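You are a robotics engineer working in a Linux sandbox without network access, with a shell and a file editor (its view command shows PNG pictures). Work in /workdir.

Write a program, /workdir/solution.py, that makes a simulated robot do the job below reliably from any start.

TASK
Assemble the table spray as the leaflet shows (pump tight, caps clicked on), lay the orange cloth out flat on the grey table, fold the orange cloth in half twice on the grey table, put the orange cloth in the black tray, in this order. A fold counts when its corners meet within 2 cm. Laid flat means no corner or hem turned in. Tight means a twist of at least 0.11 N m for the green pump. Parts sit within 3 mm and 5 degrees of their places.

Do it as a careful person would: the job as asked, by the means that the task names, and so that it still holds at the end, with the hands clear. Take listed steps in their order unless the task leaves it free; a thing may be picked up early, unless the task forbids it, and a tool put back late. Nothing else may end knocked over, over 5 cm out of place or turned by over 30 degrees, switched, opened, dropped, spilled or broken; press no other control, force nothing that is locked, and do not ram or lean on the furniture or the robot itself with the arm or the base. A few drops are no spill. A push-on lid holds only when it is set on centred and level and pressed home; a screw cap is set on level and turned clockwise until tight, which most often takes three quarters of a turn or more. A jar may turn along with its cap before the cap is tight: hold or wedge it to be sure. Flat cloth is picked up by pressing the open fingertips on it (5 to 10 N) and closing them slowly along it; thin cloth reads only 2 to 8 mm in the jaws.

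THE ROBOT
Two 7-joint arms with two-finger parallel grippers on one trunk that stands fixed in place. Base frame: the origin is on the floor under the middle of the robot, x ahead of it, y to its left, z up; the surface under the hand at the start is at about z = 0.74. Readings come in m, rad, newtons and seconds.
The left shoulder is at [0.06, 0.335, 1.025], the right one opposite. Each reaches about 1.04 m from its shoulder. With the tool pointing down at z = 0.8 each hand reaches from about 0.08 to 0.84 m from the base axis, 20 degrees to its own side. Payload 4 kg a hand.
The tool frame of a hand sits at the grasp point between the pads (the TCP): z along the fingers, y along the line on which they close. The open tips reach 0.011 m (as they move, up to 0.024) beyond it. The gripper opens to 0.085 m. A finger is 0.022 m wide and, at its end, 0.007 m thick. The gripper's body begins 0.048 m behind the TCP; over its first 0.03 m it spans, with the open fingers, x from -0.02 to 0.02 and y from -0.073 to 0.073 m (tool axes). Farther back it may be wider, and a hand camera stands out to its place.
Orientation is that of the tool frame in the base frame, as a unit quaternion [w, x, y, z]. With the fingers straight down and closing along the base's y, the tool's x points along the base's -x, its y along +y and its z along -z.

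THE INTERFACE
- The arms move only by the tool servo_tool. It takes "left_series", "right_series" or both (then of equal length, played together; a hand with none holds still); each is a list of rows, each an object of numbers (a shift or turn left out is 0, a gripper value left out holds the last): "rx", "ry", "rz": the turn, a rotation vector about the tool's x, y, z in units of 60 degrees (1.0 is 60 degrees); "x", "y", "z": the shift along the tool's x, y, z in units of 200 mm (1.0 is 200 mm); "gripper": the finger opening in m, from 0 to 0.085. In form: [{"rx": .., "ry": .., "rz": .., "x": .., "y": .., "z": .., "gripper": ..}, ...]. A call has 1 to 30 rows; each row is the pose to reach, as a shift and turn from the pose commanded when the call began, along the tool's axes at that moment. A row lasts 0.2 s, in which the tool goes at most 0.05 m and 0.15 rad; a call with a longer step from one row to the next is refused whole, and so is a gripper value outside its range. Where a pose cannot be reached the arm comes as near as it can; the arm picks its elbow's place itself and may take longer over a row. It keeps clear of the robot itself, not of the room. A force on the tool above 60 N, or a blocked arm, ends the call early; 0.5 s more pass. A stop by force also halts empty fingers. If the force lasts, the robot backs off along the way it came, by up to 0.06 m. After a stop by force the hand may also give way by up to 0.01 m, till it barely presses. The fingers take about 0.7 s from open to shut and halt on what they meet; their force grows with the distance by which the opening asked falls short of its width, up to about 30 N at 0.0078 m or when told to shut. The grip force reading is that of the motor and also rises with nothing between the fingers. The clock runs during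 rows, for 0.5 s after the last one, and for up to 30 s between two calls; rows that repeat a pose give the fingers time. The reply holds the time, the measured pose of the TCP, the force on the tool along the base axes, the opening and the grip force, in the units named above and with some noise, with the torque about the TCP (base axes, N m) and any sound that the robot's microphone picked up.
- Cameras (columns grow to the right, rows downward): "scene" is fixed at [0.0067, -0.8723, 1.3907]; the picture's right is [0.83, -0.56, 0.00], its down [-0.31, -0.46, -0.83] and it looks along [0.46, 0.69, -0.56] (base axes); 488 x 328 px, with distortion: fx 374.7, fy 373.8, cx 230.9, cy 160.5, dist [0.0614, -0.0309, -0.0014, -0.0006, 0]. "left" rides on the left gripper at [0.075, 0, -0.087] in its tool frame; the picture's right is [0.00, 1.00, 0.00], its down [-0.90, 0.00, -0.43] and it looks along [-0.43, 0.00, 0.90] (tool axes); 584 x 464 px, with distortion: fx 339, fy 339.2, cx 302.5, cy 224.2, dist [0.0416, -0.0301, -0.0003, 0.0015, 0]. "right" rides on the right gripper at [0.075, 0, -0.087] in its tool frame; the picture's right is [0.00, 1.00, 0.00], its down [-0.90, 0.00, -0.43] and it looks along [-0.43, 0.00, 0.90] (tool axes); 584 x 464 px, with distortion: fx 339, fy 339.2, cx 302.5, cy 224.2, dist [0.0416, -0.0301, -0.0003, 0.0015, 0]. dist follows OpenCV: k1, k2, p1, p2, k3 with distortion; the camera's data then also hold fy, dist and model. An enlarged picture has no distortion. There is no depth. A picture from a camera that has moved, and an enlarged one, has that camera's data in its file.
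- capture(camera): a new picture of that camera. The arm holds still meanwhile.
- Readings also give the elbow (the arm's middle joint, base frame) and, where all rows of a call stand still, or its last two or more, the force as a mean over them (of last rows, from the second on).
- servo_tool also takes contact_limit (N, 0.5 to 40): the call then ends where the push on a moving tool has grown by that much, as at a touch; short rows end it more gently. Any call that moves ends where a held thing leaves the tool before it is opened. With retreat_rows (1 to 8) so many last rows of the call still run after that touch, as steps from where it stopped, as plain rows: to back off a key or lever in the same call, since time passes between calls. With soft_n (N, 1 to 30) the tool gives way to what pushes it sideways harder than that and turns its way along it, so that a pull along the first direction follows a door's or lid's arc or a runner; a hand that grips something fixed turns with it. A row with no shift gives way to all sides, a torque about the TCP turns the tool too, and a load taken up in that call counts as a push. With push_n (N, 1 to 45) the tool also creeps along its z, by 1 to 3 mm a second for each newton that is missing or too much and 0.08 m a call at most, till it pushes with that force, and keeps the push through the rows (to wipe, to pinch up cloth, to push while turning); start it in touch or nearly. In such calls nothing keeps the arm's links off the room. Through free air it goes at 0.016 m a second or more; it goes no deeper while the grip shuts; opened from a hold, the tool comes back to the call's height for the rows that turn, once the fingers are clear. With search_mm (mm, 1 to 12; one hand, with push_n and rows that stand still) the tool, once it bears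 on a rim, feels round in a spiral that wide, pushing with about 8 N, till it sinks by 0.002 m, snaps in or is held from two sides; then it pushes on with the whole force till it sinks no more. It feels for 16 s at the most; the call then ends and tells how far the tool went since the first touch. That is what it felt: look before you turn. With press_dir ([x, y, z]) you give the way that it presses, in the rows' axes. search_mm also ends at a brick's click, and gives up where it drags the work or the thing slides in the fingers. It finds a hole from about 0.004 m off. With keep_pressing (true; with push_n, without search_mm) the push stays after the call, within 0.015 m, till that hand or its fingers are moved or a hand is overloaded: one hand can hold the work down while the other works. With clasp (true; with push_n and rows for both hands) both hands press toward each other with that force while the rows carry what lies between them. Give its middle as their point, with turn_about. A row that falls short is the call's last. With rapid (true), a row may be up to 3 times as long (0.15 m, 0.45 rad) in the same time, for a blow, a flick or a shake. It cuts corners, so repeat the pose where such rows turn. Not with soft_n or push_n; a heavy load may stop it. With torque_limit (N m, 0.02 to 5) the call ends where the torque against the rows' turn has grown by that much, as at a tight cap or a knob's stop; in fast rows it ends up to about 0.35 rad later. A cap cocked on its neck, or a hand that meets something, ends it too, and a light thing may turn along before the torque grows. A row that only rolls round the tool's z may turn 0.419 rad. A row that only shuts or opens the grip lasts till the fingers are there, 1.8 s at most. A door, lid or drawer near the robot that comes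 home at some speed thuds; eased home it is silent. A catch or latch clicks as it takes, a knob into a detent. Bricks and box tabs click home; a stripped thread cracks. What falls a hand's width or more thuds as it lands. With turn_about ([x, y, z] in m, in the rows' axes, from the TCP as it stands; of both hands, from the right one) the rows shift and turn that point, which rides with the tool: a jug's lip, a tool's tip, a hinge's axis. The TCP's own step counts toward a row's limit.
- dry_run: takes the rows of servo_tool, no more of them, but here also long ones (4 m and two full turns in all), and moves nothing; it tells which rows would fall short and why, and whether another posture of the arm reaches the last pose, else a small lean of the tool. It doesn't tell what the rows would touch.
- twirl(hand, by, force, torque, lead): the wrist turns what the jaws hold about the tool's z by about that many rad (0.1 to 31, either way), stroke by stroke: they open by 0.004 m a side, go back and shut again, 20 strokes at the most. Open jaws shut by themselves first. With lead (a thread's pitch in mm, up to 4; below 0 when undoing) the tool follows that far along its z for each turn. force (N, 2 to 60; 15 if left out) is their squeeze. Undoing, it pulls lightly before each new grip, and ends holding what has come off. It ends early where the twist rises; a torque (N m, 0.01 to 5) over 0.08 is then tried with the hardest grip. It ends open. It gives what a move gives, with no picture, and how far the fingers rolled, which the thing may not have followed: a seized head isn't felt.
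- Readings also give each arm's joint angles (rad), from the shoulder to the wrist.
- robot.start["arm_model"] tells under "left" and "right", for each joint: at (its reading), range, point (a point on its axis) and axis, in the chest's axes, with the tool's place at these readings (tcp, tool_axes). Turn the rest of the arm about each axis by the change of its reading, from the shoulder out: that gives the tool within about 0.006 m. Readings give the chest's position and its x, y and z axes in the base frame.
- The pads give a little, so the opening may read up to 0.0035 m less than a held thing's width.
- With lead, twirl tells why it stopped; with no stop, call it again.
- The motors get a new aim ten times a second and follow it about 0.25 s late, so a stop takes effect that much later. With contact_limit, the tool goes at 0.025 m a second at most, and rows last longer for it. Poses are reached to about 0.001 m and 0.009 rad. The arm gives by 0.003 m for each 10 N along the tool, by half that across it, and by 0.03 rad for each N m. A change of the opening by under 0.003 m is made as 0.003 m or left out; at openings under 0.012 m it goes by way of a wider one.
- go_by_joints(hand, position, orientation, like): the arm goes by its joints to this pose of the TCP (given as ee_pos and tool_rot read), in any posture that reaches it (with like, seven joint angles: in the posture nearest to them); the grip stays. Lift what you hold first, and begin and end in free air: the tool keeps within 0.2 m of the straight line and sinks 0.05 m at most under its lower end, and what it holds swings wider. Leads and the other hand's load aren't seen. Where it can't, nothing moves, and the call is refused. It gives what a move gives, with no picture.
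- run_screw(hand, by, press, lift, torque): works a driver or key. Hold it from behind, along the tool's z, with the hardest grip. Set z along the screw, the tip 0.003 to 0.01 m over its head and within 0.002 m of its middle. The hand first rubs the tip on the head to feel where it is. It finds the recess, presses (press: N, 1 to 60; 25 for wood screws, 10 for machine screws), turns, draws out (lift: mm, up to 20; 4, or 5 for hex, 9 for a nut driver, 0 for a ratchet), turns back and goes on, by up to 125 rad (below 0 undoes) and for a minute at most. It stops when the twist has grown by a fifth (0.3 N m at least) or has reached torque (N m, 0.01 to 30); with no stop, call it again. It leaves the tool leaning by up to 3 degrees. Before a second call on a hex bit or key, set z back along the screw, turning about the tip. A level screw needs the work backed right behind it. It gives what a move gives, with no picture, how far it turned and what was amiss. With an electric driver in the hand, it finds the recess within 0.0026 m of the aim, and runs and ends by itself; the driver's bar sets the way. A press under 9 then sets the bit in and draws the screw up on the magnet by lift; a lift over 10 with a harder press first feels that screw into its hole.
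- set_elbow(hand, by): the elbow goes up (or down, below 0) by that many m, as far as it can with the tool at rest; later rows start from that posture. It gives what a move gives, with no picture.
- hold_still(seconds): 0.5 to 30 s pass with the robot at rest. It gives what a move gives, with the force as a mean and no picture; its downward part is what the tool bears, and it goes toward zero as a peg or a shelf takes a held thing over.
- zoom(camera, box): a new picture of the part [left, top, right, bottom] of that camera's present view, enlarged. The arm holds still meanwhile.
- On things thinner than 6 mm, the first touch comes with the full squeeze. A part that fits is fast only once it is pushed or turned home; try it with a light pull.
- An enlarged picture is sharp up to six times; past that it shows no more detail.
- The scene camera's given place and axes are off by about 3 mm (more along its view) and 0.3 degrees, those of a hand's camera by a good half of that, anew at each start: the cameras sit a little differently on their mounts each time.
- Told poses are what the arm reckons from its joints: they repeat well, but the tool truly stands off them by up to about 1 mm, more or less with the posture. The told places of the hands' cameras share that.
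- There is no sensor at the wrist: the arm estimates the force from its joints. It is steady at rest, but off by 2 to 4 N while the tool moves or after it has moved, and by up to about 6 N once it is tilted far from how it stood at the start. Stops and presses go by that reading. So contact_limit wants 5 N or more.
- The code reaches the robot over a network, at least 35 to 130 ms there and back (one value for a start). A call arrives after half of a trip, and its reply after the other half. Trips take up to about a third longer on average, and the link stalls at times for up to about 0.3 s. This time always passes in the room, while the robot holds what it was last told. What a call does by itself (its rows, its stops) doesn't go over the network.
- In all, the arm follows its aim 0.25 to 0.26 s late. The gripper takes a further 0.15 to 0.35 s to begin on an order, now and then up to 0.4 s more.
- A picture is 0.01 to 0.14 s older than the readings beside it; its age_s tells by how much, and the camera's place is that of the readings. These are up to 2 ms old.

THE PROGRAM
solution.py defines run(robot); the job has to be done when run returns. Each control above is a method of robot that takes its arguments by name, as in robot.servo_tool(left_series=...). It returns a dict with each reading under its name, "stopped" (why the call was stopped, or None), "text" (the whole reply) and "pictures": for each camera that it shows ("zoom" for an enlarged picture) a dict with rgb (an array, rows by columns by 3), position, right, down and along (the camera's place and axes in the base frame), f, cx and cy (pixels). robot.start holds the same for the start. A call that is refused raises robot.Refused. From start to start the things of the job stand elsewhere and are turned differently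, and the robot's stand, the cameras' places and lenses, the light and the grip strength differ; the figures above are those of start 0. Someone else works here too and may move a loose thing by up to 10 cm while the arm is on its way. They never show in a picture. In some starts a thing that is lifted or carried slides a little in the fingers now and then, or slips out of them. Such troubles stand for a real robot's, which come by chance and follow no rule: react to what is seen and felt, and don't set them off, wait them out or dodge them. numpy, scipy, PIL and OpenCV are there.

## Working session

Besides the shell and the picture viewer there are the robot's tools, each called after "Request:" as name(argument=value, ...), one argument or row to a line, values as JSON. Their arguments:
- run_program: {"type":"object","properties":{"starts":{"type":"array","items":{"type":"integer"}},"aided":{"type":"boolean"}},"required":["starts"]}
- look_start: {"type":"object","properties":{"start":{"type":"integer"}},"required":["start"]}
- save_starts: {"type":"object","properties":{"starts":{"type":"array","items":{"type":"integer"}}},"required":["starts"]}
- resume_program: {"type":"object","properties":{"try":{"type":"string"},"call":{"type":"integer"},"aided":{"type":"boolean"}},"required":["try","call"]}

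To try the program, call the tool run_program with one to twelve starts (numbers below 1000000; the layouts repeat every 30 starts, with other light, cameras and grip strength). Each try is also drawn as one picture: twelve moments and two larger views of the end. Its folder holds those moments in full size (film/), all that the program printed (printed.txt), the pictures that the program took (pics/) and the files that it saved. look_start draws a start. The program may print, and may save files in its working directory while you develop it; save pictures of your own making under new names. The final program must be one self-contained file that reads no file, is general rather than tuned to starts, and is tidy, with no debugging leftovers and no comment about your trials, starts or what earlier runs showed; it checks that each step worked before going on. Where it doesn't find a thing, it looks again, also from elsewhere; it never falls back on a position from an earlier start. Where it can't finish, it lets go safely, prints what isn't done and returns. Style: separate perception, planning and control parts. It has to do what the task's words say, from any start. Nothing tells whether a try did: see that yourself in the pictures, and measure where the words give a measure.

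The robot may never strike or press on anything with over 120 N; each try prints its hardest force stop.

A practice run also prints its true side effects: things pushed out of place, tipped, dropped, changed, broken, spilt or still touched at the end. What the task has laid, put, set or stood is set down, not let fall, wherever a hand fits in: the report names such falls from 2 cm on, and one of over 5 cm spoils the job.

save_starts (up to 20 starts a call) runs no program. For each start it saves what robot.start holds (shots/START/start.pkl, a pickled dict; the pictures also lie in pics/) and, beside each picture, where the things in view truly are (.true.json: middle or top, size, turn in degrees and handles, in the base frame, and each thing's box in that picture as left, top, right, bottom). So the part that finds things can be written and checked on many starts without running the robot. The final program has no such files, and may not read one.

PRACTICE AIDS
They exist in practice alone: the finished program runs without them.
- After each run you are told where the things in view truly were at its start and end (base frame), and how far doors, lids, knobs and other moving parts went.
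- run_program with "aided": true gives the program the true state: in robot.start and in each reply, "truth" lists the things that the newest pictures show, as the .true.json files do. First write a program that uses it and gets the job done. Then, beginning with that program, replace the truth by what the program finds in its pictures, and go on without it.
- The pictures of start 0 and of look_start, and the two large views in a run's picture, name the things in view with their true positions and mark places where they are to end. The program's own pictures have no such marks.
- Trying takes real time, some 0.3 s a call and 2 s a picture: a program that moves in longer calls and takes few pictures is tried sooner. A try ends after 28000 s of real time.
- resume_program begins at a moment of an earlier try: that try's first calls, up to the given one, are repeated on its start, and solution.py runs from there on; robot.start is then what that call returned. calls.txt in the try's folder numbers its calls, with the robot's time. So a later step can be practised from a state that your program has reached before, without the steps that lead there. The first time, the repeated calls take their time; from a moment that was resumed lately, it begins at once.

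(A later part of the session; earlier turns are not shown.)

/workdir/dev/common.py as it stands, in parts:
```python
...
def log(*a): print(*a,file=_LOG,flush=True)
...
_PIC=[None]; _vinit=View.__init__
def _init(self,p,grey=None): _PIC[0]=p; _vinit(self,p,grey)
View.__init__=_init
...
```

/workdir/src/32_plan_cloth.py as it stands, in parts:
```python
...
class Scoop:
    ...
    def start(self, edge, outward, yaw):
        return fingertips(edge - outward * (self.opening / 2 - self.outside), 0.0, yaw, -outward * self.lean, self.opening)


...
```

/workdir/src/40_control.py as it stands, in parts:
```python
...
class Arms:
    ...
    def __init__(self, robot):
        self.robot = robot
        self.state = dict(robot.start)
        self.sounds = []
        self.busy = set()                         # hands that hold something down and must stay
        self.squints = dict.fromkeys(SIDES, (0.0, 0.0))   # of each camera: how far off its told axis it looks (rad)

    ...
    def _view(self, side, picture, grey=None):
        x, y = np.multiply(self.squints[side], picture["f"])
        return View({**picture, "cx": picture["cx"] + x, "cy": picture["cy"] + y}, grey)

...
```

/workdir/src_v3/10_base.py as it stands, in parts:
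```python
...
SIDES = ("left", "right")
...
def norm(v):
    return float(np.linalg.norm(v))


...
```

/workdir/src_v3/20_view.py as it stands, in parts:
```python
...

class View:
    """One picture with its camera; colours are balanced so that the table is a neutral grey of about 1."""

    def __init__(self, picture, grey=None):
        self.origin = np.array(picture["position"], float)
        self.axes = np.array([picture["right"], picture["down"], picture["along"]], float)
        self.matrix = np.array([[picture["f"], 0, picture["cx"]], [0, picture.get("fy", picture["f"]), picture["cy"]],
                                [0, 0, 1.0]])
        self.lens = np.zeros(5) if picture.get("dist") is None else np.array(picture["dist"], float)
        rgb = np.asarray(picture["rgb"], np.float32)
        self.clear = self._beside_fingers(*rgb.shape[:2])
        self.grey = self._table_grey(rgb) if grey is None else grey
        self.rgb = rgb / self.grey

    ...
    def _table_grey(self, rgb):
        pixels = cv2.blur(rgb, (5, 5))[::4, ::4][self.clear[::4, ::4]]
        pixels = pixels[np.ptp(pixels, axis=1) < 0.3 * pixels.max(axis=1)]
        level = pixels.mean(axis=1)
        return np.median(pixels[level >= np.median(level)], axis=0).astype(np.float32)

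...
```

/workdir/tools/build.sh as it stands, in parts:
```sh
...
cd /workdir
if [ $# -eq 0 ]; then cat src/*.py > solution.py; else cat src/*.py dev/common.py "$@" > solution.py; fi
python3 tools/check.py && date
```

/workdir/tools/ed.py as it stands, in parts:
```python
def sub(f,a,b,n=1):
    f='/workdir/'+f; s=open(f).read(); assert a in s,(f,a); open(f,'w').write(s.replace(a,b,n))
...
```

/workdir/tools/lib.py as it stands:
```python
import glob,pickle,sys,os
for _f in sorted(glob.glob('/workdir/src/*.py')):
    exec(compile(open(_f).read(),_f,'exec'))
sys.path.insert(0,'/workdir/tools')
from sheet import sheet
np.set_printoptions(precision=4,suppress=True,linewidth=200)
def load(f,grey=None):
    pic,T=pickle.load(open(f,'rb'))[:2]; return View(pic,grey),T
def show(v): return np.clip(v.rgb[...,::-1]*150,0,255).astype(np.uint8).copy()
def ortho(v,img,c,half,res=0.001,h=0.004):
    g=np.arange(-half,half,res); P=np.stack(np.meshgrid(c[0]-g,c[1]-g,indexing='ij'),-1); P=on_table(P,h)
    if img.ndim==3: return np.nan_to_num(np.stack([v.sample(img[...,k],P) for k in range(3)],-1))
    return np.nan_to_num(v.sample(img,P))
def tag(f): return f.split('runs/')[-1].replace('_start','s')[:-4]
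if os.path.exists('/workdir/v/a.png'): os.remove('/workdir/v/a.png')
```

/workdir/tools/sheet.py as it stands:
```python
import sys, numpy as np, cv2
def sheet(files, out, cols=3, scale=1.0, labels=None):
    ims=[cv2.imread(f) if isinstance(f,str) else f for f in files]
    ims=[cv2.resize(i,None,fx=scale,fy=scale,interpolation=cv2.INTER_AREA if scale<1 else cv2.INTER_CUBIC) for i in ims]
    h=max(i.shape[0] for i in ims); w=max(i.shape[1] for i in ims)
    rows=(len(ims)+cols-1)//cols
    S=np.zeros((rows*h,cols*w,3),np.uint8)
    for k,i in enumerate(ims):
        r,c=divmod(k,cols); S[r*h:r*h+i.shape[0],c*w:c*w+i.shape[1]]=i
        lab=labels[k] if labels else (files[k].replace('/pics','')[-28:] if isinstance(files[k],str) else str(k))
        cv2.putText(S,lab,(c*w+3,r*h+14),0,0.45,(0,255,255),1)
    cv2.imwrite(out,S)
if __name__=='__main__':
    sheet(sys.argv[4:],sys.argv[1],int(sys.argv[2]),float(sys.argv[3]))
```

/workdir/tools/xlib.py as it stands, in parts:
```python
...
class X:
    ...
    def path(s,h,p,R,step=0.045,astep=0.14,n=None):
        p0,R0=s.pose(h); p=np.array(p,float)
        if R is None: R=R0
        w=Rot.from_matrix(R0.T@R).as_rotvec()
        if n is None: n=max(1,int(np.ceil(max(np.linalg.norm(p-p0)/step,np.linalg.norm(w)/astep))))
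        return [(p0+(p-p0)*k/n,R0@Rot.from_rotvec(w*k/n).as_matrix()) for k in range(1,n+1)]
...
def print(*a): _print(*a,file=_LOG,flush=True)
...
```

```bash
cd /workdir; cat > tools/t63.py <<'E'
exec(open('/workdir/tools/lib.py').read())
def cast(rgb):
    px=cv2.blur(np.asarray(rgb,np.float32),(5,5))[:250:4,::4].reshape(-1,3)+1
    px=px[px.mean(1)>=np.median(px.mean(1))*0.8]
    ch=np.log(px[:,[0,2]]/px[:,1:2])
    H,ex,ey=np.histogram2d(ch[:,0],ch[:,1],bins=np.arange(-1.5,1.5,0.02))
    H=ndimage.gaussian_filter(H,2); i,j=np.unravel_index(H.argmax(),H.shape); m=np.array([ex[i],ey[j]])+0.01
    near=np.linalg.norm(ch-m,axis=1)<0.1
    return np.median(px[near],0),near.mean()
R=[]
for f in glob.glob('shots/*/start.pkl'):
    s=pickle.load(open(f,'rb'))
    for side in SIDES+('scene',):
        rgb=s['pictures'][side]['rgb']
        g,n=cast(rgb); y=np.asarray(rgb,np.float32).mean(2)
        noise=np.median(np.abs(y-cv2.GaussianBlur(y,(0,0),2))[:250])/g.mean()
        gr=np.hypot(*np.gradient(cv2.GaussianBlur(y,(0,0),0.5))); gr2=np.hypot(*np.gradient(cv2.GaussianBlur(y,(0,0),2.5)))
        sharp=np.percentile(gr,99.5)/np.percentile(gr2,99.5)
        R.append((np.ptp(g)/g.max(),f.split('/')[1],side,g,n,noise,sharp))
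pickle.dump(R,open('/tmp/R.pkl','wb'))
for scene in (False,True):
  Q=[r for r in R if (r[2]=='scene')==scene]; print(len(Q),'scene' if scene else 'hands')
  def p(t,L):
    print(t)
    for r in L: print('  %.2f'%r[0],r[1],r[2],r[3].round(),'%.2f noise %.4f sharp %.2f'%r[4:])
  k=4 if scene else 7
  p('cast',sorted(Q,key=lambda r:-r[0])[:k+3])
  if scene: continue
  p('dark',sorted(Q,key=lambda r:r[3].mean())[:4]); p('bright',sorted(Q,key=lambda r:-r[3].mean())[:4])
  p('noise',sorted(Q,key=lambda r:-r[5])[:5]); p('blur',sorted(Q,key=lambda r:r[6])[:5])
  print(np.median([r[5] for r in Q]),np.median([r[6] for r in Q]))
E
python3 tools/t63.py
```

```text
260 hands
cast
  0.49 153 right [ 80. 125. 158.] 0.95 noise 0.0117 sharp 2.02
  0.24 8 right [101. 116. 133.] 0.96 noise 0.0114 sharp 2.14
  0.20 942 left [112. 129. 140.] 0.80 noise 0.0102 sharp 2.25
  0.20 13 left [ 86.  98. 108.] 0.94 noise 0.0129 sharp 2.82
  0.18 1 left [106. 119. 130.] 0.97 noise 0.0115 sharp 2.54
  0.18 911 right [ 97. 107. 119.] 0.97 noise 0.0073 sharp 1.80
  0.18 972 left [103. 114. 125.] 0.88 noise 0.0091 sharp 2.54
  0.18 941 right [102. 112. 124.] 0.97 noise 0.0131 sharp 2.10
  0.17 998 right [105. 120. 127.] 0.98 noise 0.0101 sharp 1.93
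  0.17 12 left [103. 116. 124.] 0.80 noise 0.0161 sharp 2.61
dark
  0.09 24 left [80. 82. 87.] 0.94 noise 0.0123 sharp 2.62
  0.02 933 left [85. 86. 87.] 0.90 noise 0.0076 sharp 2.33
  0.11 26 left [81. 88. 91.] 0.89 noise 0.0151 sharp 2.58
  0.16 973 left [81. 90. 96.] 0.94 noise 0.0087 sharp 2.60
bright
  0.10 943 right [177. 184. 197.] 0.91 noise 0.0055 sharp 2.33
  0.09 957 right [166. 177. 182.] 0.93 noise 0.0091 sharp 2.21
  0.04 917 right [178. 170. 171.] 0.96 noise 0.0069 sharp 2.16
  0.15 988 right [155. 171. 182.] 0.97 noise 0.0059 sharp 1.97
noise
  0.11 12 right [85. 93. 96.] 0.93 noise 0.0197 sharp 2.41
  0.07 983 left [85. 90. 92.] 0.94 noise 0.0178 sharp 2.29
  0.05 912 left [ 97.  98. 102.] 0.89 noise 0.0172 sharp 2.47
  0.11 929 left [85. 91. 96.] 0.96 noise 0.0167 sharp 2.81
  0.08 927 left [106. 112. 115.] 0.95 noise 0.0163 sharp 2.67
blur
  0.12 906 right [107. 115. 123.] 0.93 noise 0.0058 sharp 1.70
  0.07 990 right [123. 129. 131.] 0.97 noise 0.0125 sharp 1.72
  0.03 983 right [117. 121. 117.] 0.93 noise 0.0097 sharp 1.74
  0.09 973 right [119. 127. 130.] 0.95 noise 0.0088 sharp 1.77
  0.10 27 right [103. 109. 114.] 0.93 noise 0.0075 sharp 1.78
0.009108242 2.253263
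130 scene
cast
  0.21 987 scene [105. 121. 133.] 0.81 noise 0.0095 sharp 2.53
  0.20 977 scene [133. 146. 166.] 0.69 noise 0.0099 sharp 2.87
  0.19 943 scene [131. 149. 162.] 0.84 noise 0.0159 sharp 3.00
  0.18 15 scene [116. 135. 143.] 0.75 noise 0.0091 sharp 3.15
  0.17 8 scene [101. 111. 123.] 0.83 noise 0.0105 sharp 2.45
  0.17 932 scene [ 86.  94. 104.] 0.72 noise 0.0210 sharp 2.75
  0.17 942 scene [ 97. 108. 117.] 0.77 noise 0.0102 sharp 2.46
```

```bash
cd /workdir; python3 - <<'E'
exec(open('tools/ed.py').read())
sub('src/20_view.py','''class View:
    """One picture with its camera; colours are balanced so that the table is a neutral grey of about 1."""

    def __init__(self, picture, grey=None):''','''def colour_cast(picture):
    """How a camera tints grey, from a picture that is mostly table."""
    pixels = cv2.blur(np.asarray(picture["rgb"], np.float32), (5, 5))[:int(picture["cy"])].reshape(-1, 3) + 1
    return np.median(pixels / pixels.mean(axis=1, keepdims=True), axis=0)


class View:
    """One picture with its camera; colours are balanced so that the table is a neutral grey of about 1."""

    def __init__(self, picture, grey=None, cast=1.0):''')
sub('src/20_view.py','self.grey = self._table_grey(rgb) if grey','self.grey = self._table_grey(rgb / cast) * cast if grey')
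sub('src/20_view.py','< 0.3 * pixels.max(axis=1)]','< 0.2 * pixels.max(axis=1)]')
sub('src/40_control.py','''        self.squints = dict''','''        self.casts = {side: colour_cast(robot.start["pictures"][side]) for side in SIDES}
        self.squints = dict''')
sub('src/40_control.py','''picture["cy"] + y}, grey)''','''picture["cy"] + y}, grey, self.casts[side])''')
sub('dev/common.py','def _init(self,p,grey=None): _PIC[0]=p; _vinit(self,p,grey)','def _init(self,p,*a): _PIC[0]=p; _vinit(self,p,*a)')
E
cat dev/fake.py dev/k1.py dev/b2.py | head -60
cat > tools/t64.py <<'E'
exec(open('/workdir/tools/lib.py').read())
for st in range(900,999):
    s=pickle.load(open(f'shots/{st}/start.pkl','rb'))
    if st==900: print(s['pictures']['left'].keys())
out=[]
for d in sorted(glob.glob('runs/066*')):
    calls=open(d+'/calls.txt').read().splitlines()
    casts={}
    for n,side in ((14,'left'),(15,'right')):
        casts[side]=colour_cast(pickle.load(open(f'{d}/{n:03d}_cap.pkl','rb'))[0])
    if d.endswith('150'): print(calls[:3],calls[14:16])
    for f in sorted(glob.glob(d+'/*_cap.pkl')):
        pic,T,grey=pickle.load(open(f,'rb'))
        ref={s:pickle.load(open(f'{d}/{n:03d}_cap.pkl','rb'))[0] for n,s in ((14,'left'),(15,'right'))}
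        n=int(os.path.basename(f)[:3]) if os.path.basename(f)[3]=='_' else int(os.path.basename(f)[:4])
        line=[c for c in calls if c.strip().startswith(f'{n} ') or c.strip().startswith(f'{n}:')]
        side='left' if line and 'left' in line[0] else 'right'
        g=View(pic,None,casts[side]).grey
        r=np.log(g/grey); out.append((np.abs(r).max(),tag(f),side,grey.round(),g.round(),np.log(g/casts[side]/np.mean(g/casts[side])).round(2)))
out=[o for o in out if '153' not in o[1].split('/')[0] or o[2]=='left']
out.sort(key=lambda o:-o[0]); print(len(out),np.percentile([o[0] for o in out],[50,90,99]))
for o in out[:10]: print(*o)
print(np.percentile([np.abs(o[5]).max() for o in out],[50,90,99,100]))
E
python3 tools/t64.py
```

```text
def true_room(arms):
    arms.call('capture',camera='scene'); T=TRUTH
    import glob
    for f in sorted(glob.glob('/workdir/runs/0[1236]*_start%s/*.pkl'%os.getcwd().split('start')[-1]))[:12]:
        for k,x in pickle.load(open(f,'rb'))[1].items(): T.setdefault(k,x)
    t=T['cloth tray']; e=T['grey table']['top'][0]-0.34
    l=T.get('leaflet',dict(centre=[e+0.5,T['grey table']['top'][1]+0.05],yaw=-90)); r=Room(e,T["grey table"]["top"][1]+0.6,Block(np.array(l['centre'][:2]),l['yaw']+90,LEAFLET_HALF,0.265,0.57),Block(np.array(t['top'][:2]),t['yaw'],(0.11,0.11),0.03))
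    c=np.array(T['orange cloth']['corners'])[:,:2]
    r.cloth=Cloth(resampled(np.vstack([np.linspace(a,b,30) for a,b in zip(c,np.roll(c,-1,0))])),None,None,None,True)
    for p,n in NM.items():
        if n in T: r.note(p,np.array(T[n]['centre'][:2]))
    r.stand=np.array(T.get('pump stand',T['green pump'])['centre'][:2])
    r.mat=plan_mat(r.edge,r.fixtures())
    return r
def run(robot):
    arms=Arms(robot); room=true_room(arms); room.mat=Mat(0.505,0.06); W=ClothWork(arms,room); CTX.update(stage='lay')
    def state(tag):
        c=W.look(); C=corners(); log('RESULT',tag,lies_flat(c),mm([norm(C[1]-C[0]),norm(C[1]-C[2])]),mm(C[1,2]-TABLE_Z),'n',_N[0]); return c
    def tip(c):
        q,g=c.quadrangle(); k=int(np.argmin(np.linalg.norm(q-corners()[1,:2],axis=1))); i=int(np.argmin(np.linalg.norm(c.outline-corners()[1,:2],axis=1)))
        return c.outline[i],unit(c.outline[i]-c.centre),i
    def nip(c,inside,turn,opening,press):
        p,out,_=tip(c); xy=p-out*inside
        m,r=best(best_together({s:[[fingertips(xy,0.0,bearing(out)+turn+t,opening=opening),fingertips(xy+out*0.02,0.02,bearing(out)+turn+t)] for t in(0,180)]},opening,W.solids) for s in SIDES)
        if W.pinch({s:x[0] for s,x in r.items()},opening,press):
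            arms.move_all({s:x[1:] for s,x in r.items()},speed=0.01); W.let_go(r,0.04)
    def wipe(c,press):
        p,out,_=tip(c); yaw=bearing(out)
        m,r=best(best_together({s:[[fingertips(p-out*0.05,0.0,yaw+t),fingertips(p+out*0.03,0.0,yaw+t)] for t in(0,180,90,270)]},0.0,W.solids) for s in SIDES)
        (s,route),=r.items(); o=[x for x in SIDES if x!=s][0]
        hold=fingertips(c.centre-out*0.08,0.0,180.0,opening=0.05)
        log('gap',pair_gap({s:route,o:[hold,hold]},0.05))
        arms.go({s:route[0].raised(0.04),o:hold.raised(0.04)},0.05); arms.grip(s,0.0)
        arms.move(o,hold.raised(0.005),speed=0.012); arms.stand([o],[0.05]*6,push_n=20,keep_pressing=True)
        arms.move(s,route[0].raised(0.005),speed=0.012); arms.stand([s],[0.0]*6,push_n=press)
        arms.move(s,route[1].at_z(arms.pose(s).p[2]),speed=0.005,push_n=press)
        arms.move_all({h:[arms.pose(h).raised(0.06)] for h in SIDES},speed=0.015)
    def squash(c,press,inside,roll):
        p,out,_=tip(c); xy=p-out*inside
        m,r=best(best_together({s:[[fingertips(xy,0.0,t)] for t in(150,180,210)]},0.0,W.solids) for s in SIDES)
        (s,route),=r.items(); arms.go({s:route[0].raised(0.04)},0.0); arms.move(s,route[0].raised(0.008),speed=0.012)
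        arms.stand([s],[0.0]*6,push_n=8); arms.stand([s],[0.0]*5,push_n=press)
        arms.move(s,arms.pose(s).raised(0.06),speed=0.015)
    def relay(c,way,off):
        p,out,i=tip(c); cs=c.true_corners(); n=len(c.outline); j=min((k for k in cs if (way*(k-i))%n>60),key=lambda k:(way*(k-i))%n)
        global ways_to_hold
        old=ways_to_hold; ways_to_hold=lambda cl:[(1.0,(hem_pinch(cl,i+way*off,way),hem_pinch(cl,j,-way)),0.26)]
        plan=plan_lay(c,W.mat,W.solids,W.chance,0,[]); ways_to_hold=old
        log('RESULT plan',plan is not None, plan and W.lay(plan))
    try:
        c=state('start')
        for name,f in (('squash',lambda c:squash(c,40,0.01,0)),('squash',lambda c:squash(c,40,0.018,0)),('relay+',lambda c:relay(c,1,-3)),('relay-',lambda c:relay(c,-1,-3)),('relay+',lambda c:relay(c,1,0)),('relay-',lambda c:relay(c,-1,0))):
            f(c); c=state(name)
            if lies_flat(c): break
    except Exception: log('FAILED',traceback.format_exc())
_run=run
def run(robot):
    try: _run(robot)
    except Exception: log('FAILED',traceback.format_exc()); print('FAILED')
dict_keys(['position', 'right', 'down', 'along', 'f', 'cx', 'cy', 'fy', 'dist', 'model', 'age_s', 'rgb'])
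['1 1.4 s servo_tool', '2 1.5 s capture', '3 1.5 s capture'] ['15 15.3 s capture', '16 17.8 s servo_tool']
numpy/_core/fromnumeric.py:3860: RuntimeWarning: Mean of empty slice.
  return _methods._mean(a, axis=axis, dtype=dtype,
numpy/_core/_methods.py:144: RuntimeWarning: invalid value encountered in divide
  ret = ret.dtype.type(ret / rcount)
numpy/_core/_methods.py:136: RuntimeWarning: invalid value encountered in divide
  ret = um.true_divide(
Traceback (most recent call last):
  File "/workdir/tools/t64.py", line 10, in <module>
    casts[side]=colour_cast(pickle.load(open(f'{d}/{n:03d}_cap.pkl','rb'))[0])
                                        ~~~~^^^^^^^^^^^^^^^^^^^^^^^^^^^^^
FileNotFoundError: [Errno 2] No such file or directory: 'runs/066_start155/014_cap.pkl'
```

```bash
cd /workdir; n=$(grep -n 'TOOK blue cover -12' runs/066_start153/log.txt | cut -d: -f1); sed -n "$n,$((n+62))p" runs/066_start153/log.txt | cut -c1-250
```

```text
TOOK blue cover -12.0
  [282] 613.0 servo  L [0.4101, 0.5394, 1.0399] y180 l[ 0. -0.] J[-3.0, -0.4, -2.0, 1.6, -0.4, 1.4, 1.0] F[-2.0, 0.9, -0.4] o0.0285 g24  
UNWOUND left
  [283] 615.7 servo  L [0.2687, 0.38, 1.0305] y195 l[-0.  0.] J[-2.3, 0.3, -2.3, 2.1, 0.2, 1.3, -0.3] F[-0.1, 0.2, -0.5] o0.0285 g24  
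  [286] 618.5 servo  L [0.4115, 0.5395, 1.0397] y180 l[ 0. -0.] J[-2.9, -0.5, -2.0, 1.6, -0.4, 1.4, 1.0] F[-1.2, -1.1, -0.1] o0.0285 g24  
UNWOUND left
  [287] 624.3 servo  R [0.3361, 0.3744, 1.0165] y228 l[30. 33.] J[1.1, 0.7, -0.5, 1.2, 1.1, 0.8, -1.2] F[0.7, -0.1, 1.1] o0.0853 g0  {'right hand out of reach, approached as far as the arm can': 'row 22 (row 22: the arm would meet the other arm; shor
  [288] 630.1 servo  R [0.4065, -0.539, 1.0365] y180 l[0. 0.] J[-0.7, 0.3, -0.2, 1.6, 0.0, 1.3, 0.5] F[0.9, -0.2, 0.5] o0.0853 g0  
  [289] 631.6 go_by {'hand': 'right', 'position': [0.41, -0.54, 1.04], 'orientation': [0.0, 1.0, -6.123233995736766e-17, 0.0], 'like': [-0.5, 0.35, 0.0, 1.55, 0.0, 1.3, 0.3]} R [0.4102, -0.5402, 1.0404] y180 l[0. 0.] J[-0.7, 0.3, -0.2, 1.6, 0.0, 1.3,
UNWOUND right
  [290] 637.4 servo  R [0.3363, 0.3745, 1.0165] y227 l[30. 33.] J[1.1, 0.7, -0.5, 1.2, 1.1, 0.8, -1.2] F[0.5, 1.1, 0.3] o0.0853 g0  {'right hand out of reach, approached as far as the arm can': 'row 22 (row 22: the arm would meet the other arm; short
  [291] 638.2 servo  L [0.4098, 0.5403, 1.0402] y180 l[0. 0.] J[-2.9, -0.4, -2.0, 1.6, -0.4, 1.4, 1.0] F[-0.9, 0.0, 0.6] o0.0285 g24  
UNWOUND left
  [292] 644.0 servo  R [0.4116, -0.5378, 1.038] y180 l[0. 0.] J[-0.7, 0.3, -0.2, 1.6, 0.1, 1.3, 0.5] F[2.3, -1.3, -0.2] o0.0853 g0  
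  [293] 646.6 servo  L [0.2689, 0.3796, 1.0314] y195 l[-0. -0.] J[-2.3, 0.3, -2.3, 2.1, 0.2, 1.3, -0.3] F[0.6, 0.4, -0.8] o0.0285 g24  
  [296] 649.3 servo  L [0.4101, 0.5403, 1.04] y180 l[ 0. -0.] J[-3.0, -0.4, -2.0, 1.6, -0.4, 1.4, 1.0] F[-1.0, -0.5, 1.0] o0.0285 g24  
UNWOUND left
  [297] 655.2 servo  R [0.3323, 0.3747, 1.0183] y228 l[30. 33.] J[1.1, 0.7, -0.5, 1.2, 1.1, 0.8, -1.2] F[1.5, 0.1, 1.0] o0.0853 g0  {'right hand out of reach, approached as far as the arm can': 'row 22 (row 22: the arm would meet the other arm; short
  [298] 661.0 servo  R [0.4092, -0.5384, 1.0387] y180 l[-0.  0.] J[-0.8, 0.3, -0.3, 1.6, 0.1, 1.3, 0.5] F[0.5, -0.6, 1.4] o0.0853 g0  
  [299] 662.2 go_by {'hand': 'right', 'position': [0.41, -0.54, 1.04], 'orientation': [0.0, 1.0, -6.123233995736766e-17, 0.0], 'like': [-0.5, 0.35, 0.0, 1.55, 0.0, 1.3, 0.3]} R [0.41, -0.5384, 1.0398] y180 l[-0.  0.] J[-0.7, 0.3, -0.2, 1.6, 0.0, 1.3,
UNWOUND right
  [300] 668.0 servo  R [0.3346, 0.3741, 1.016] y227 l[30. 33.] J[1.1, 0.7, -0.5, 1.2, 1.1, 0.8, -1.2] F[-0.4, 0.6, 1.5] o0.0853 g0  {'right hand out of reach, approached as far as the arm can': 'row 22 (row 22: the arm would meet the other arm; short
  [301] 668.7 servo  L [0.41, 0.5399, 1.0401] y180 l[0. 0.] J[-3.0, -0.4, -2.0, 1.6, -0.4, 1.4, 1.0] F[-0.9, 0.1, -1.2] o0.0285 g24  
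UNWOUND left
  [302] 674.5 servo  R [0.4128, -0.5378, 1.0387] y180 l[-0.  0.] J[-0.7, 0.3, -0.2, 1.6, 0.1, 1.3, 0.5] F[1.3, -1.0, -0.2] o0.0853 g0  
  [303] 677.3 servo  L [0.2693, 0.3804, 1.032] y195 l[-0. -0.] J[-2.3, 0.3, -2.3, 2.1, 0.2, 1.3, -0.3] F[-1.6, 0.4, -1.2] o0.0285 g24  
  [306] 680.3 servo  L [0.4095, 0.5408, 1.0395] y180 l[0. 0.] J[-2.9, -0.5, -2.0, 1.6, -0.4, 1.4, 1.0] F[0.2, 0.7, 0.3] o0.0285 g24  
UNWOUND left
  [307] 687.4 servo  R [0.3469, 0.3862, 0.9655] y284 l[-19.  78.] J[0.3, 1.5, -1.4, 1.4, 0.2, 0.1, 1.3] F[1.0, -0.9, 0.0] o0.0853 g0  
GONE right green pump
HELD False 7 None
HOOK bears blue cover False rel [68, 142] off 134 tilt 15 | bottle tilt 0
  [309] 689.8 servo  L [0.4473, 0.2544, 0.985] y210 l[10.  5.] J[-1.9, -0.6, -1.6, 1.9, -0.6, 1.1, -0.1] F[1.1, 13.1, 32.1] o0.0285 g24  {'left hand out of reach, approached as far as the arm can': 'row 9 (row 9: the arm would meet the other arm; sho
  [310] 690.6 servo {'contact_limit': 6} L [0.4475, 0.2545, 0.9832] y210 l[10.  5.] J[-1.9, -0.6, -1.6, 1.9, -0.6, 1.1, -0.1] F[2.0, 11.3, 30.7] o0.0285 g24  {'left hand out of reach, approached as far as the arm can': 'row 1 (row 1: the arm would me
  [311] 693.1 servo  L [0.45, 0.2617, 0.997] y210 l[9. 4.] J[-1.9, -0.6, -1.6, 1.8, -0.6, 1.2, -0.1] F[-3.8, 9.6, 8.8] o0.0493 g2  {'heard': 'thud'}
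  [312] 693.9 servo  L [0.4503, 0.2616, 0.9966] y210 l[9. 4.] J[-1.9, -0.6, -1.6, 1.8, -0.6, 1.2, -0.1] F[-3.9, 9.5, 9.1] o0.0493 g2  
  [313] 694.9 servo  R [0.3562, 0.3787, 0.9673] y280 l[-16.  79.] J[0.3, 1.5, -1.4, 1.5, 0.2, 0.0, 1.3] F[2.6, -13.2, -19.5] o0.0853 g0  {'right hand out of reach, approached as far as the arm can': 'row 2 (row 2: the arm would meet the other arm; sh
  [314] 695.6 servo  L [0.451, 0.2647, 1.0011] y210 l[9. 3.] J[-1.9, -0.6, -1.6, 1.8, -0.6, 1.2, -0.0] F[-3.6, 15.5, 19.4] o0.0493 g1  {'left hand out of reach, approached as far as the arm can': 'row 1 (row 1: the arm would meet the other arm; short
  [315] 698.0 servo  L [0.4078, 0.5329, 1.0379] y180 l[0. 1.] J[-2.9, -0.4, -1.9, 1.6, -0.4, 1.4, 1.0] F[0.0, -0.6, 0.0] o0.0488 g0  
  [316] 705.1 go_by {'hand': 'left', 'position': [0.41, 0.54, 1.04], 'orientation': [0.0, 1.0, -6.123233995736766e-17, 0.0], 'like': [-0.5, 0.35, 0.0, 1.55, 0.0, 1.3, 0.3]} L [0.4095, 0.5399, 1.0405] y180 l[0. 0.] J[-0.7, 0.3, -0.2, 1.6, 0.1, 1.3, 0.
UNWOUND left
  [317] 707.2 servo  L [0.4999, 0.4108, 1.0716] y180 l[20. -0.] J[-0.5, 0.1, -0.3, 1.7, -0.1, 1.0, 0.2] F[-1.3, 0.0, -1.2] o0.0488 g0  
  [319] 713.0 servo  R [0.4098, -0.5406, 1.0416] y180 l[-0.  0.] J[-0.6, 0.3, -0.1, 1.6, 0.0, 1.3, 0.5] F[-0.3, -0.2, -0.8] o0.0853 g0  
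  [320] 715.5 servo  L [0.2993, 0.4302, 1.0725] y180 l[20.  0.] J[-0.6, -0.3, 0.0, 2.1, -0.2, 1.1, 0.7] F[-0.7, 0.2, -0.7] o0.0488 g0  
  [322] 717.4 servo  L [0.3189, 0.1996, 1.0731] y180 l[20.  0.] J[-0.7, -0.5, -0.8, 2.0, -0.4, 1.1, 0.0] F[-1.7, 1.7, 0.3] o0.0488 g0  
  [324] 720.2 servo  L [0.5082, 0.1992, 1.0727] y180 l[20. -0.] J[-1.8, -0.4, -1.7, 1.7, -0.5, 1.1, 0.2] F[-2.7, 1.0, -0.4] o0.0488 g0  
STATION [0.294 0.46 ]
  [326] 725.0 servo  L [0.3449, 0.3968, 0.9308] y195 l[ 0. -0.] J[-2.4, -0.4, -1.8, 2.1, -0.4, 1.0, 0.5] F[-1.3, -0.4, -0.7] o0.0628 g0  
  [328] 728.1 servo {'contact_limit': 7} L [0.3438, 0.3976, 0.8708] y195 l[ 0. -0.] J[-2.6, -0.5, -2.0, 2.2, -0.6, 0.8, 0.7] F[-1.1, -0.7, -0.6] o0.0628 g0  
  [329] 729.4 servo  L [0.3438, 0.3976, 0.8709] y195 l[ 0. -0.] J[-2.6, -0.5, -2.0, 2.2, -0.6, 0.8, 0.7] F[-1.2, -0.6, -0.5] o0.032 g24  
  [330] 731.2 servo  L [0.3436, 0.3976, 0.8746] y195 l[ 0. -0.] J[-2.6, -0.5, -2.0, 2.2, -0.6, 0.8, 0.7] F[-0.7, 0.3, 0.1] o0.032 g24  
  [331] 735.3 servo {'contact_limit': 8} L [0.294, 0.4598, 0.8761] y195 l[0. 0.] J[-2.8, -0.4, -1.9, 2.3, -0.5, 0.8, 0.9] F[-1.7, 0.1, -1.4] o0.032 g24  
  [332] 736.8 servo {'contact_limit': 5} L [0.2944, 0.4602, 0.8711] y195 l[0. 0.] J[-2.8, -0.4, -2.0, 2.3, -0.6, 0.8, 1.0] F[-0.9, 0.8, 0.2] o0.032 g24 r 4 (left hand): TOUCH 
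  [333] 738.1 servo  L [0.2944, 0.4601, 0.8711] y195 l[0. 0.] J[-2.8, -0.4, -2.0, 2.3, -0.6, 0.8, 1.0] F[-0.9, 0.5, -0.5] o0.062 g0  
  [334] 739.3 servo  L [0.2939, 0.46, 0.9412] y195 l[0. 0.] J[-2.5, -0.3, -1.7, 2.2, -0.3, 1.0, 0.7] F[-2.0, -1.2, -0.5] o0.062 g0  
  [335] 741.4 servo  L [0.4108, 0.5405, 1.0392] y180 l[-0. -0.] J[-2.9, -0.5, -1.9, 1.6, -0.5, 1.4, 1.1] F[-1.9, 0.3, -1.0] o0.062 g0  
  [336] 747.8 go_by {'hand': 'left', 'position': [0.41, 0.54, 1.04], 'orientation': [0.0, 1.0, -6.123233995736766e-17, 0.0], 'like': [-0.5, 0.35, 0.0, 1.55, 0.0, 1.3, 0.3]} L [0.4101, 0.5398, 1.0405] y180 l[0. 0.] J[-0.7, 0.3, -0.2, 1.6, 0.0, 1.3, 0.
UNWOUND left
  [337] 749.7 servo  L [0.2285, 0.4229, 1.031] y210 l[-0. -0.] J[-0.7, -0.3, -0.1, 2.1, -0.0, 1.3, 0.1] F[-2.0, 0.0, 0.5] o0.062 g0  
  [340] 754.5 servo  L [0.4495, 0.2915, 0.9364] y75 l[-0.  0.] J[-0.3, 0.4, -0.5, 1.8, 0.2, 1.0, 1.5] F[-0.3, -0.8, 0.7] o0.062 g0  
  [342] 756.2 servo  L [0.4556, 0.2951, 0.9357] y75 l[ 0. -0.] J[-0.3, 0.4, -0.5, 1.8, 0.2, 1.0, 1.5] F[-1.7, 0.7, 0.2] o0.062 g0  
  [344] 758.0 servo  L [0.4523, 0.2895, 0.9366] y75 l[-0. -0.] J[-0.3, 0.4, -0.5, 1.8, 0.2, 1.0, 1.5] F[-0.6, 0.8, 1.2] o0.062 g0  
  [346] 762.1 servo  L [0.559, 0.3602, 1.0727] y180 l[20.  0.] J[-0.2, 0.2, -0.2, 1.6, 0.0, 1.0, 0.0] F[-2.7, -0.6, 0.8] o0.062 g0  
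```

```bash
cd /workdir; cat > tools/t64.py <<'E'
exec(open('/workdir/tools/lib.py').read())
out=[]
for d in sorted(glob.glob('runs/066*')):
    fs=sorted(glob.glob(d+'/*_cap.pkl'),key=lambda f:int(os.path.basename(f).split('_')[0]))
    P=[pickle.load(open(f,'rb')) for f in fs]
    casts={'left':colour_cast(P[8][0]),'right':colour_cast(P[9][0])}
    names={int(os.path.basename(x).split('_')[0]):os.path.basename(x) for x in glob.glob(d+'/pics/*.png')}
    if d.endswith('150'): print(sorted(names.items())[:8], fs[:6])
    same=abs(P[8][0]['f']-P[9][0]['f'])<1e-6 and abs(P[8][0]['cx']-P[9][0]['cx'])<1e-6
    order=[n for _,n in sorted(names.items()) if 'zoom' not in n and not n.startswith('000')]
    if len(order)!=len(fs): print(d,len(order),len(fs)); continue
    for f,(pic,T,grey),nm in zip(fs,P,order):
        side='left' if 'left' in nm else 'right'
        g=View(pic,None,casts[side]).grey
        r=np.log(g/grey); out.append((np.abs(r).max(),tag(f),side,grey.round(),g.round(),np.log(g/casts[side]/np.mean(g/casts[side])).round(2)))
out=[o for o in out if '153' not in o[1].split('/')[0] or o[2]=='left']
out.sort(key=lambda o:-o[0]); print(len(out),np.percentile([o[0] for o in out],[50,90,99]))
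for o in out[:10]: print(*o)
print(np.percentile([np.abs(o[5]).max() for o in out],[50,90,99,100]))
E
python3 tools/t64.py
```

```text
[(0, '000_right.png'), (2, '002_left.png'), (3, '003_right.png'), (5, '005_left.png'), (6, '006_right.png'), (9, '009_left.png'), (10, '010_right.png'), (12, '012_left.png')] ['runs/066_start150/002_cap.pkl', 'runs/066_start150/003_cap.pkl', 'runs/066_start150/005_cap.pkl', 'runs/066_start150/006_cap.pkl', 'runs/066_start150/008_cap.pkl', 'runs/066_start150/009_cap.pkl']
901 [0.0012 0.0198 0.1102]
0.19557743 066s155/007_cap right [189. 194. 197.] [228. 233. 239.] [ 0. -0.  0.]
0.15535943 066s164/040_cap right [94. 87. 84.] [80. 84. 86.] [-0.01  0.    0.01]
0.15492035 066s153/318_cap left [95. 93. 86.] [82. 86. 88.] [-0.  0.  0.]
0.14619677 066s153/469_cap left [104.  98.  90.] [89. 94. 98.] [-0.01  0.    0.01]
0.14595388 066s153/400_cap left [107. 101.  93.] [ 92.  97. 101.] [-0.01  0.    0.01]
0.14476264 066s153/536_cap left [110. 104.  96.] [ 95. 100. 104.] [-0.01  0.    0.01]
0.12975469 066s156/098_cap right [80. 80. 80.] [70. 77. 83.] [-0.01  0.01  0.  ]
0.123768285 066s153/251_cap left [96. 93. 88.] [84. 89. 91.] [-0.  0. -0.]
0.12304694 066s150/110_cap right [110. 110. 100.] [ 97. 102. 103.] [-0.02  0.    0.02]
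0.110169865 066s153/467_cap left [99. 98. 91.] [89. 93. 95.] [ 0. -0. -0.]
[0.   0.01 0.04 0.05]
```

```bash
cd /workdir; grep -v '^  \[' runs/066_start151/log.txt | cut -c1-180 | head -30;  n=$(grep -n 'TOOK spray button' runs/066_start151/log.txt | head -1| cut -d: -f1); sed -n "$((n-9)),$((n+26))p" runs/066_start151/log.txt | sed 's/J\[[^]]*\]//' | cut -c1-260
```

```text
ROOM 0.28000000000000014 Block(xy=array([0.8508, 0.1995]), angle=1.866473741177836, half=(0.0965, np.float64(0.24751131776845264)), height=0.265, slope=np.float64(0.574140087535236
MAT Mat(end=np.float64(0.6000000000000002), y=np.float64(0.015000000000000291))
STATION None
TOOK yellow ring 0.0
HELD True 0 16
HOOK bears yellow ring True rel [0, 1] off 0 tilt 0 | bottle tilt 0
HOOK gap yellow ring 0.0 rel [0, 1] off 0 tilt 0 | bottle tilt 0
TOOK green pump 0.0
HOOK bears green pump True rel [0, 1] off 14 tilt 0 | bottle tilt 0
HOOK gap green pump 0.0005999999999999981 rel [0, 0] off 0 tilt 0 | bottle tilt 0
TOOK spray button 0.0
HOOK bears spray button True rel [3, 2] off 7 tilt 1 | bottle tilt 0
GONE left spray button
HOOK gap spray button None rel [37, 15] off -144 tilt 90 | bottle tilt 0
STATION [0.446 0.276]
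SEARCHED spray button 0
STAGE aside 326.2
UNWOUND left
SEEN aside t 340.6 sides [221, 306, 108, 162] gaps [0, 79, 9, 1] area 0.0287 hem 0.67 0 True | true 0.33 err1 240 err2 259 tray [-23, 285]
PINCH True [5]
SEEN aside t 388.1 sides [184, 168, 212, 122] gaps [1, 9, 7, 12] area 0.0318 hem 0.50 493 True | true 0.37 err1 103 err2 194 tray [-70, 205]
SEARCHED spray button 1
UNWOUND left
SEARCHED spray button 2
SEARCHED spray button 3
UNWOUND left
STAGE aside 452.3
SEEN aside t 460.2 sides [121, 184, 167, 211] gaps [12, 1, 10, 6] area 0.0317 hem 0.50 469 True | true 0.37 err1 103 err2 194 tray [-71, 206]
PINCH True [5]
SEEN aside t 503.0 sides [41, 183, 126, 211] gaps [7, 0, 16, 4] area 0.0242 hem 0.39 755 True | true 0.28 err1 90 err2 138 tray [-59, 203]
  [81] 203.7 servo  L [0.4943, 0.3105, 0.8817] y28 l[-0. -0.]  F[-0.4, -1.1, 0.0] o0.0428 g0  
  [82] 204.9 servo  L [0.4941, 0.3102, 0.9424] y28 l[ 0. -0.]  F[0.4, 0.1, -1.3] o0.0428 g0  
HOOK gap green pump 0.0005999999999999981 rel [0, 0] off 0 tilt 0 | bottle tilt 0
  [84] 208.7 servo  L [0.6197, 0.2124, 0.9188] y90 l[-0. -0.]  F[1.6, 1.5, 1.6] o0.0425 g0  
  [86] 211.2 servo  L [0.617, 0.2072, 0.9207] y90 l[ 0. -0.]  F[0.3, 0.2, 1.6] o0.0428 g0  
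  [89] 214.3 servo  L [0.6174, 0.1353, 0.8289] y90 l[0. 0.]  F[0.8, 0.5, 1.7] o0.0367 g0  
  [91] 217.4 servo {'contact_limit': 7} L [0.6177, 0.135, 0.7688] y90 l[0. 0.]  F[1.1, -0.3, 1.6] o0.0364 g0  
  [92] 218.6 servo  L [0.6177, 0.135, 0.7689] y90 l[ 0. -0.]  F[1.0, -0.3, 1.4] o0.0156 g38  
  [93] 219.4 servo  L [0.6173, 0.1352, 0.7791] y90 l[0. 0.]  F[1.2, 0.0, 0.1] o0.0156 g38  
TOOK spray button 0.0
  [94] 223.8 servo  L [0.4178, 0.3125, 1.0309] y180 l[ 0. -0.]  F[0.4, -1.2, 1.5] o0.0156 g39  
  [97] 226.3 servo  L [0.4941, 0.3111, 0.924] y180 l[-0. -0.]  F[0.4, 2.2, 0.9] o0.0156 g39  
  [98] 227.3 servo  L [0.4939, 0.3113, 0.9255] y180 l[-0.  0.]  F[1.0, 2.1, 0.6] o0.0156 g39  
  [99] 228.3 servo  L [0.4938, 0.3114, 0.9254] y180 l[ 0. -0.]  F[1.1, 1.3, 0.8] o0.0156 g38  
  [100] 229.3 servo  L [0.4946, 0.3114, 0.9241] y180 l[-0. -0.]  F[0.9, 1.1, 0.7] o0.0156 g38  
  [101] 230.8 servo {'contact_limit': 6} L [0.4951, 0.3118, 0.9177] y180 l[0. 0.]  F[0.9, 0.8, 1.1] o0.0156 g39 r 4 (left hand): TOUCH 
HOOK bears spray button True rel [3, 2] off 7 tilt 1 | bottle tilt 0
  [102] 232.9 servo {'push_n': 14, 'press_dir': [-0.007999800004999875, 0.005999850003749908, 0.9999500012499687]} L [0.4955, 0.3119, 0.917] y180 l[1. 0.]  F[-0.5, 0.4, 13.5] o0.0156 g39  
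  [103] 235.1 servo {'push_n': 22, 'press_dir': [-0.009999710008409752, 0.0039998840033639025, 0.9999420016819511]} L [0.4969, 0.3119, 0.9162] y180 l[1. 0.]  F[-0.2, 0.9, 22.5] o0.0156 g39  
  [104] 251.9 servo {'push_n': 22, 'press_dir': [-0.014005173694752009, 0.005985646846836042, 0.9998840068435961], 'search_mm': 3} L [0.4978, 0.3091, 0.9169] y179 l[0. 1.]  F[2.0, 4.8, 7.1] o0.0156 g39  {'the left tool went since the first touch': [0.0009, -0.
  [105] 261.9 servo {'push_n': 22, 'press_dir': [-0.007919168487308838, 0.010062943390943952, 0.9999180086090963], 'search_mm': 6} L [0.5038, 0.3064, 0.909] y180 l[0. 0.]  F[-1.8, 0.2, 3.3] o0.0156 g39 r 3 (left hand): it sank and bears again, or is held from 
  [106] 263.2 servo  L [0.5039, 0.3065, 0.9082] y180 l[0. 0.]  F[-0.6, -0.3, 0.2] o0.0286 g0  
  [107] 264.4 servo  L [0.5034, 0.3068, 0.9685] y180 l[ 0. -0.]  F[0.9, 0.9, 0.1] o0.0286 g0  
  [108] 265.6 servo  L [0.5034, 0.3066, 0.9687] y180 l[ 0. -0.]  F[0.9, 0.8, 0.1] o0.0 g31  
  [109] 268.9 servo {'contact_limit': 6} L [0.4943, 0.3121, 0.919] y180 l[0. 0.]  F[-0.8, 0.0, 2.8] o0.0 g32  
  [110] 270.1 servo  L [0.4948, 0.3108, 0.9703] y180 l[-0.  0.]  F[-0.5, -0.2, 0.5] o0.036 g0  
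GONE left spray button
HOOK gap spray button None rel [37, 15] off -144 tilt 90 | bottle tilt 0
  [112] 271.0 servo  L [0.4944, 0.311, 0.9701] y180 l[-0.  0.]  F[-0.3, -0.3, 0.9] o0.036 g0  
  [113] 273.2 servo  L [0.4092, 0.5409, 1.0397] y180 l[ 0. -0.]  F[0.4, -0.9, -0.3] o0.036 g0  
  [114] 274.7 servo  R [0.4812, 0.3086, 0.7943] y196 l[71. 21.]  F[-2.3, -4.3, -1.6] o0.0853 g0  
  [115] 276.7 servo  R [0.48, 0.3088, 0.9662] y196 l[71. 20.]  F[-2.1, -5.6, -1.9] o0.0853 g0  
  [116] 282.8 servo  R [0.4114, -0.5392, 1.0381] y180 l[0. 0.]  F[-2.0, 0.0, 0.2] o0.0853 g0  
  [117] 284.6 servo  L [0.5607, 0.3596, 1.0728] y180 l[20.  0.]  F[0.9, -0.6, 0.5] o0.036 g0  
  [119] 286.2 servo  L [0.3575, 0.3805, 1.0715] y180 l[20.  0.]  F[1.2, 1.0, 1.3] o0.036 g0  
  [121] 288.2 servo  L [0.3792, 0.15, 1.0732] y180 l[20.  0.]  F[0.8, 1.5, 1.6] o0.036 g0  
```

```bash
cd /workdir; cat > tools/t65.py <<'E'
exec(open('/workdir/tools/lib.py').read())
d=sys.argv[1]; ims=[];labs=[]
for n in sys.argv[2:]:
    f=glob.glob(f'{d}/{int(n):03d}_*.pkl')[0]
    pic,T,grey=pickle.load(open(f,'rb')); v=View(pic,grey)
    print(n,v.origin,{k[:6]+k[-4:]:(T[k]['centre'],T[k].get('tilt')) for k in ('white mister bottle','green pump','spray button') if k in T})
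    ims.append(cv2.resize(show(v),(480,380))); labs.append(n)
sheet(ims,'/workdir/v/a.png',4,1.0,labs)
E
python3 tools/t65.py runs/066_start151 83 85 87 88 90 95 96 111; grep -E '^  \[(5[0-9]|6[0-9]|7[0-9]|80)\]' runs/066_start151/log.txt | sed 's/J\[[^]]*\]//' | cut -c1-160 | tail -14;  grep -E '^  \[10[45]\]' runs/066_start151/log.txt | cut -c230-600
```

```text
83 [0.4182 0.2914 0.8921] {'white ttle': ([0.494, 0.311, 0.804], 0), 'green pump': ([0.494, 0.311, 0.83], 0), 'spray tton': ([0.618, 0.135, 0.748], 0)}
85 [0.6196 0.1386 1.0058] {'white ttle': ([0.494, 0.311, 0.804], 0), 'green pump': ([0.494, 0.311, 0.83], 0), 'spray tton': ([0.618, 0.135, 0.748], 0)}
87 [0.6171 0.1334 1.0074] {'white ttle': ([0.494, 0.311, 0.804], 0), 'green pump': ([0.494, 0.311, 0.83], 0), 'spray tton': ([0.618, 0.135, 0.748], 0)}
88 [0.6171 0.1335 1.0074] {'white ttle': ([0.494, 0.311, 0.804], 0), 'green pump': ([0.494, 0.311, 0.83], 0), 'spray tton': ([0.618, 0.135, 0.748], 0)}
90 [0.6167 0.0612 0.9158] {'white ttle': ([0.493, 0.311, 0.804], 0), 'green pump': ([0.494, 0.311, 0.83], 0), 'spray tton': ([0.618, 0.135, 0.748], 0)}
95 [0.4927 0.3128 1.118 ] {'white ttle': ([0.494, 0.311, 0.804], 0), 'green pump': ([0.494, 0.311, 0.83], 0), 'spray tton': ([0.419, 0.313, 1.01], 1)}
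96 [0.4928 0.3127 1.1178] {'white ttle': ([0.494, 0.311, 0.804], 0), 'green pump': ([0.494, 0.311, 0.83], 0), 'spray tton': ([0.419, 0.313, 1.01], 1)}
111 [0.5697 0.3116 1.0568] {'white ttle': ([0.494, 0.311, 0.804], 0), 'green pump': ([0.494, 0.311, 0.83], 0), 'spray tton': ([0.531, 0.326, 0.748], 90)}
  [65] 95.5 servo  L [0.6763, 0.2305, 0.8589] y165 l[-0. -0.]  F[1.0, -0.2, -0.4] o0.049 g0  
  [66] 96.5 servo  L [0.675, 0.2312, 0.8589] y165 l[0. 0.]  F[1.3, -1.2, -0.2] o0.0493 g0  
  [67] 97.5 servo  L [0.6764, 0.2305, 0.8588] y165 l[0. 0.]  F[1.0, -0.2, -0.1] o0.049 g0  
  [68] 99.3 servo  L [0.6764, 0.2306, 0.8589] y165 l[0. 0.]  F[1.0, -0.2, 0.0] o0.0286 g39  
  [69] 101.5 servo  L [0.6759, 0.2312, 0.9533] y165 l[-0. -0.]  F[0.5, 0.9, -1.2] o0.0286 g38  
  [70] 104.0 servo  L [0.4276, 0.3479, 1.0293] y151 l[0. 0.]  F[1.0, -1.1, 0.2] o0.0286 g39  
  [73] 105.9 servo  L [0.4933, 0.3108, 0.9825] y150 l[ 0. -0.]  F[0.2, 0.0, 1.9] o0.0286 g39  
  [74] 106.9 servo  L [0.4933, 0.3109, 0.9839] y150 l[ 0. -0.]  F[1.1, 0.2, 0.1] o0.0286 g38  
  [75] 107.9 servo  L [0.4932, 0.3109, 0.9837] y150 l[ 0. -0.]  F[1.1, 0.2, 0.1] o0.0286 g39  
  [76] 108.8 servo  L [0.4932, 0.3109, 0.9837] y150 l[ 0. -0.]  F[1.8, 0.5, -0.5] o0.0286 g38  
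  [77] 114.4 servo {'contact_limit': 6} L [0.4933, 0.3113, 0.8926] y150 l[-0.  0.]  F[-1.6, -0.2, 0.7] o0.0286 g39 r 25 (left hand): TOUCH 
  [78] 132.2 servo {'push_n': 6, 'press_dir': [0.0019325391784307823, -0.0005161440041771642, 0.9999979994418442], 'search_mm': 3} L [0.496, 0.3109, 0.8857] y14
  [79] 190.7 twirl {'hand': 'left', 'by': 16.0, 'force': 15.0, 'torque': 0.16, 'lead': 3.0} L [0.4945, 0.3109, 0.8813] y36 l[-0. -0.]  F[-0.7, 1.7, 0.0] o0.0425
  [80] 203.0 twirl {'hand': 'left', 'by': 0.5, 'force': 15.0, 'torque': 0.25, 'lead': 3.0} L [0.4944, 0.3105, 0.8817] y28 l[-0. -0.]  F[-0.4, -1.0, 0.0] o0.0428
o0.0156 g39  {'the left tool went since the first touch': [0.0009, -0.0029, 0.0006]}
o0.0156 g39 r 3 (left hand): it sank and bears again, or is held from two sides; the commanded pose is now the measured one {'the left tool went since the first touch': [0.0058, -0.0024, -0.0075]}
```

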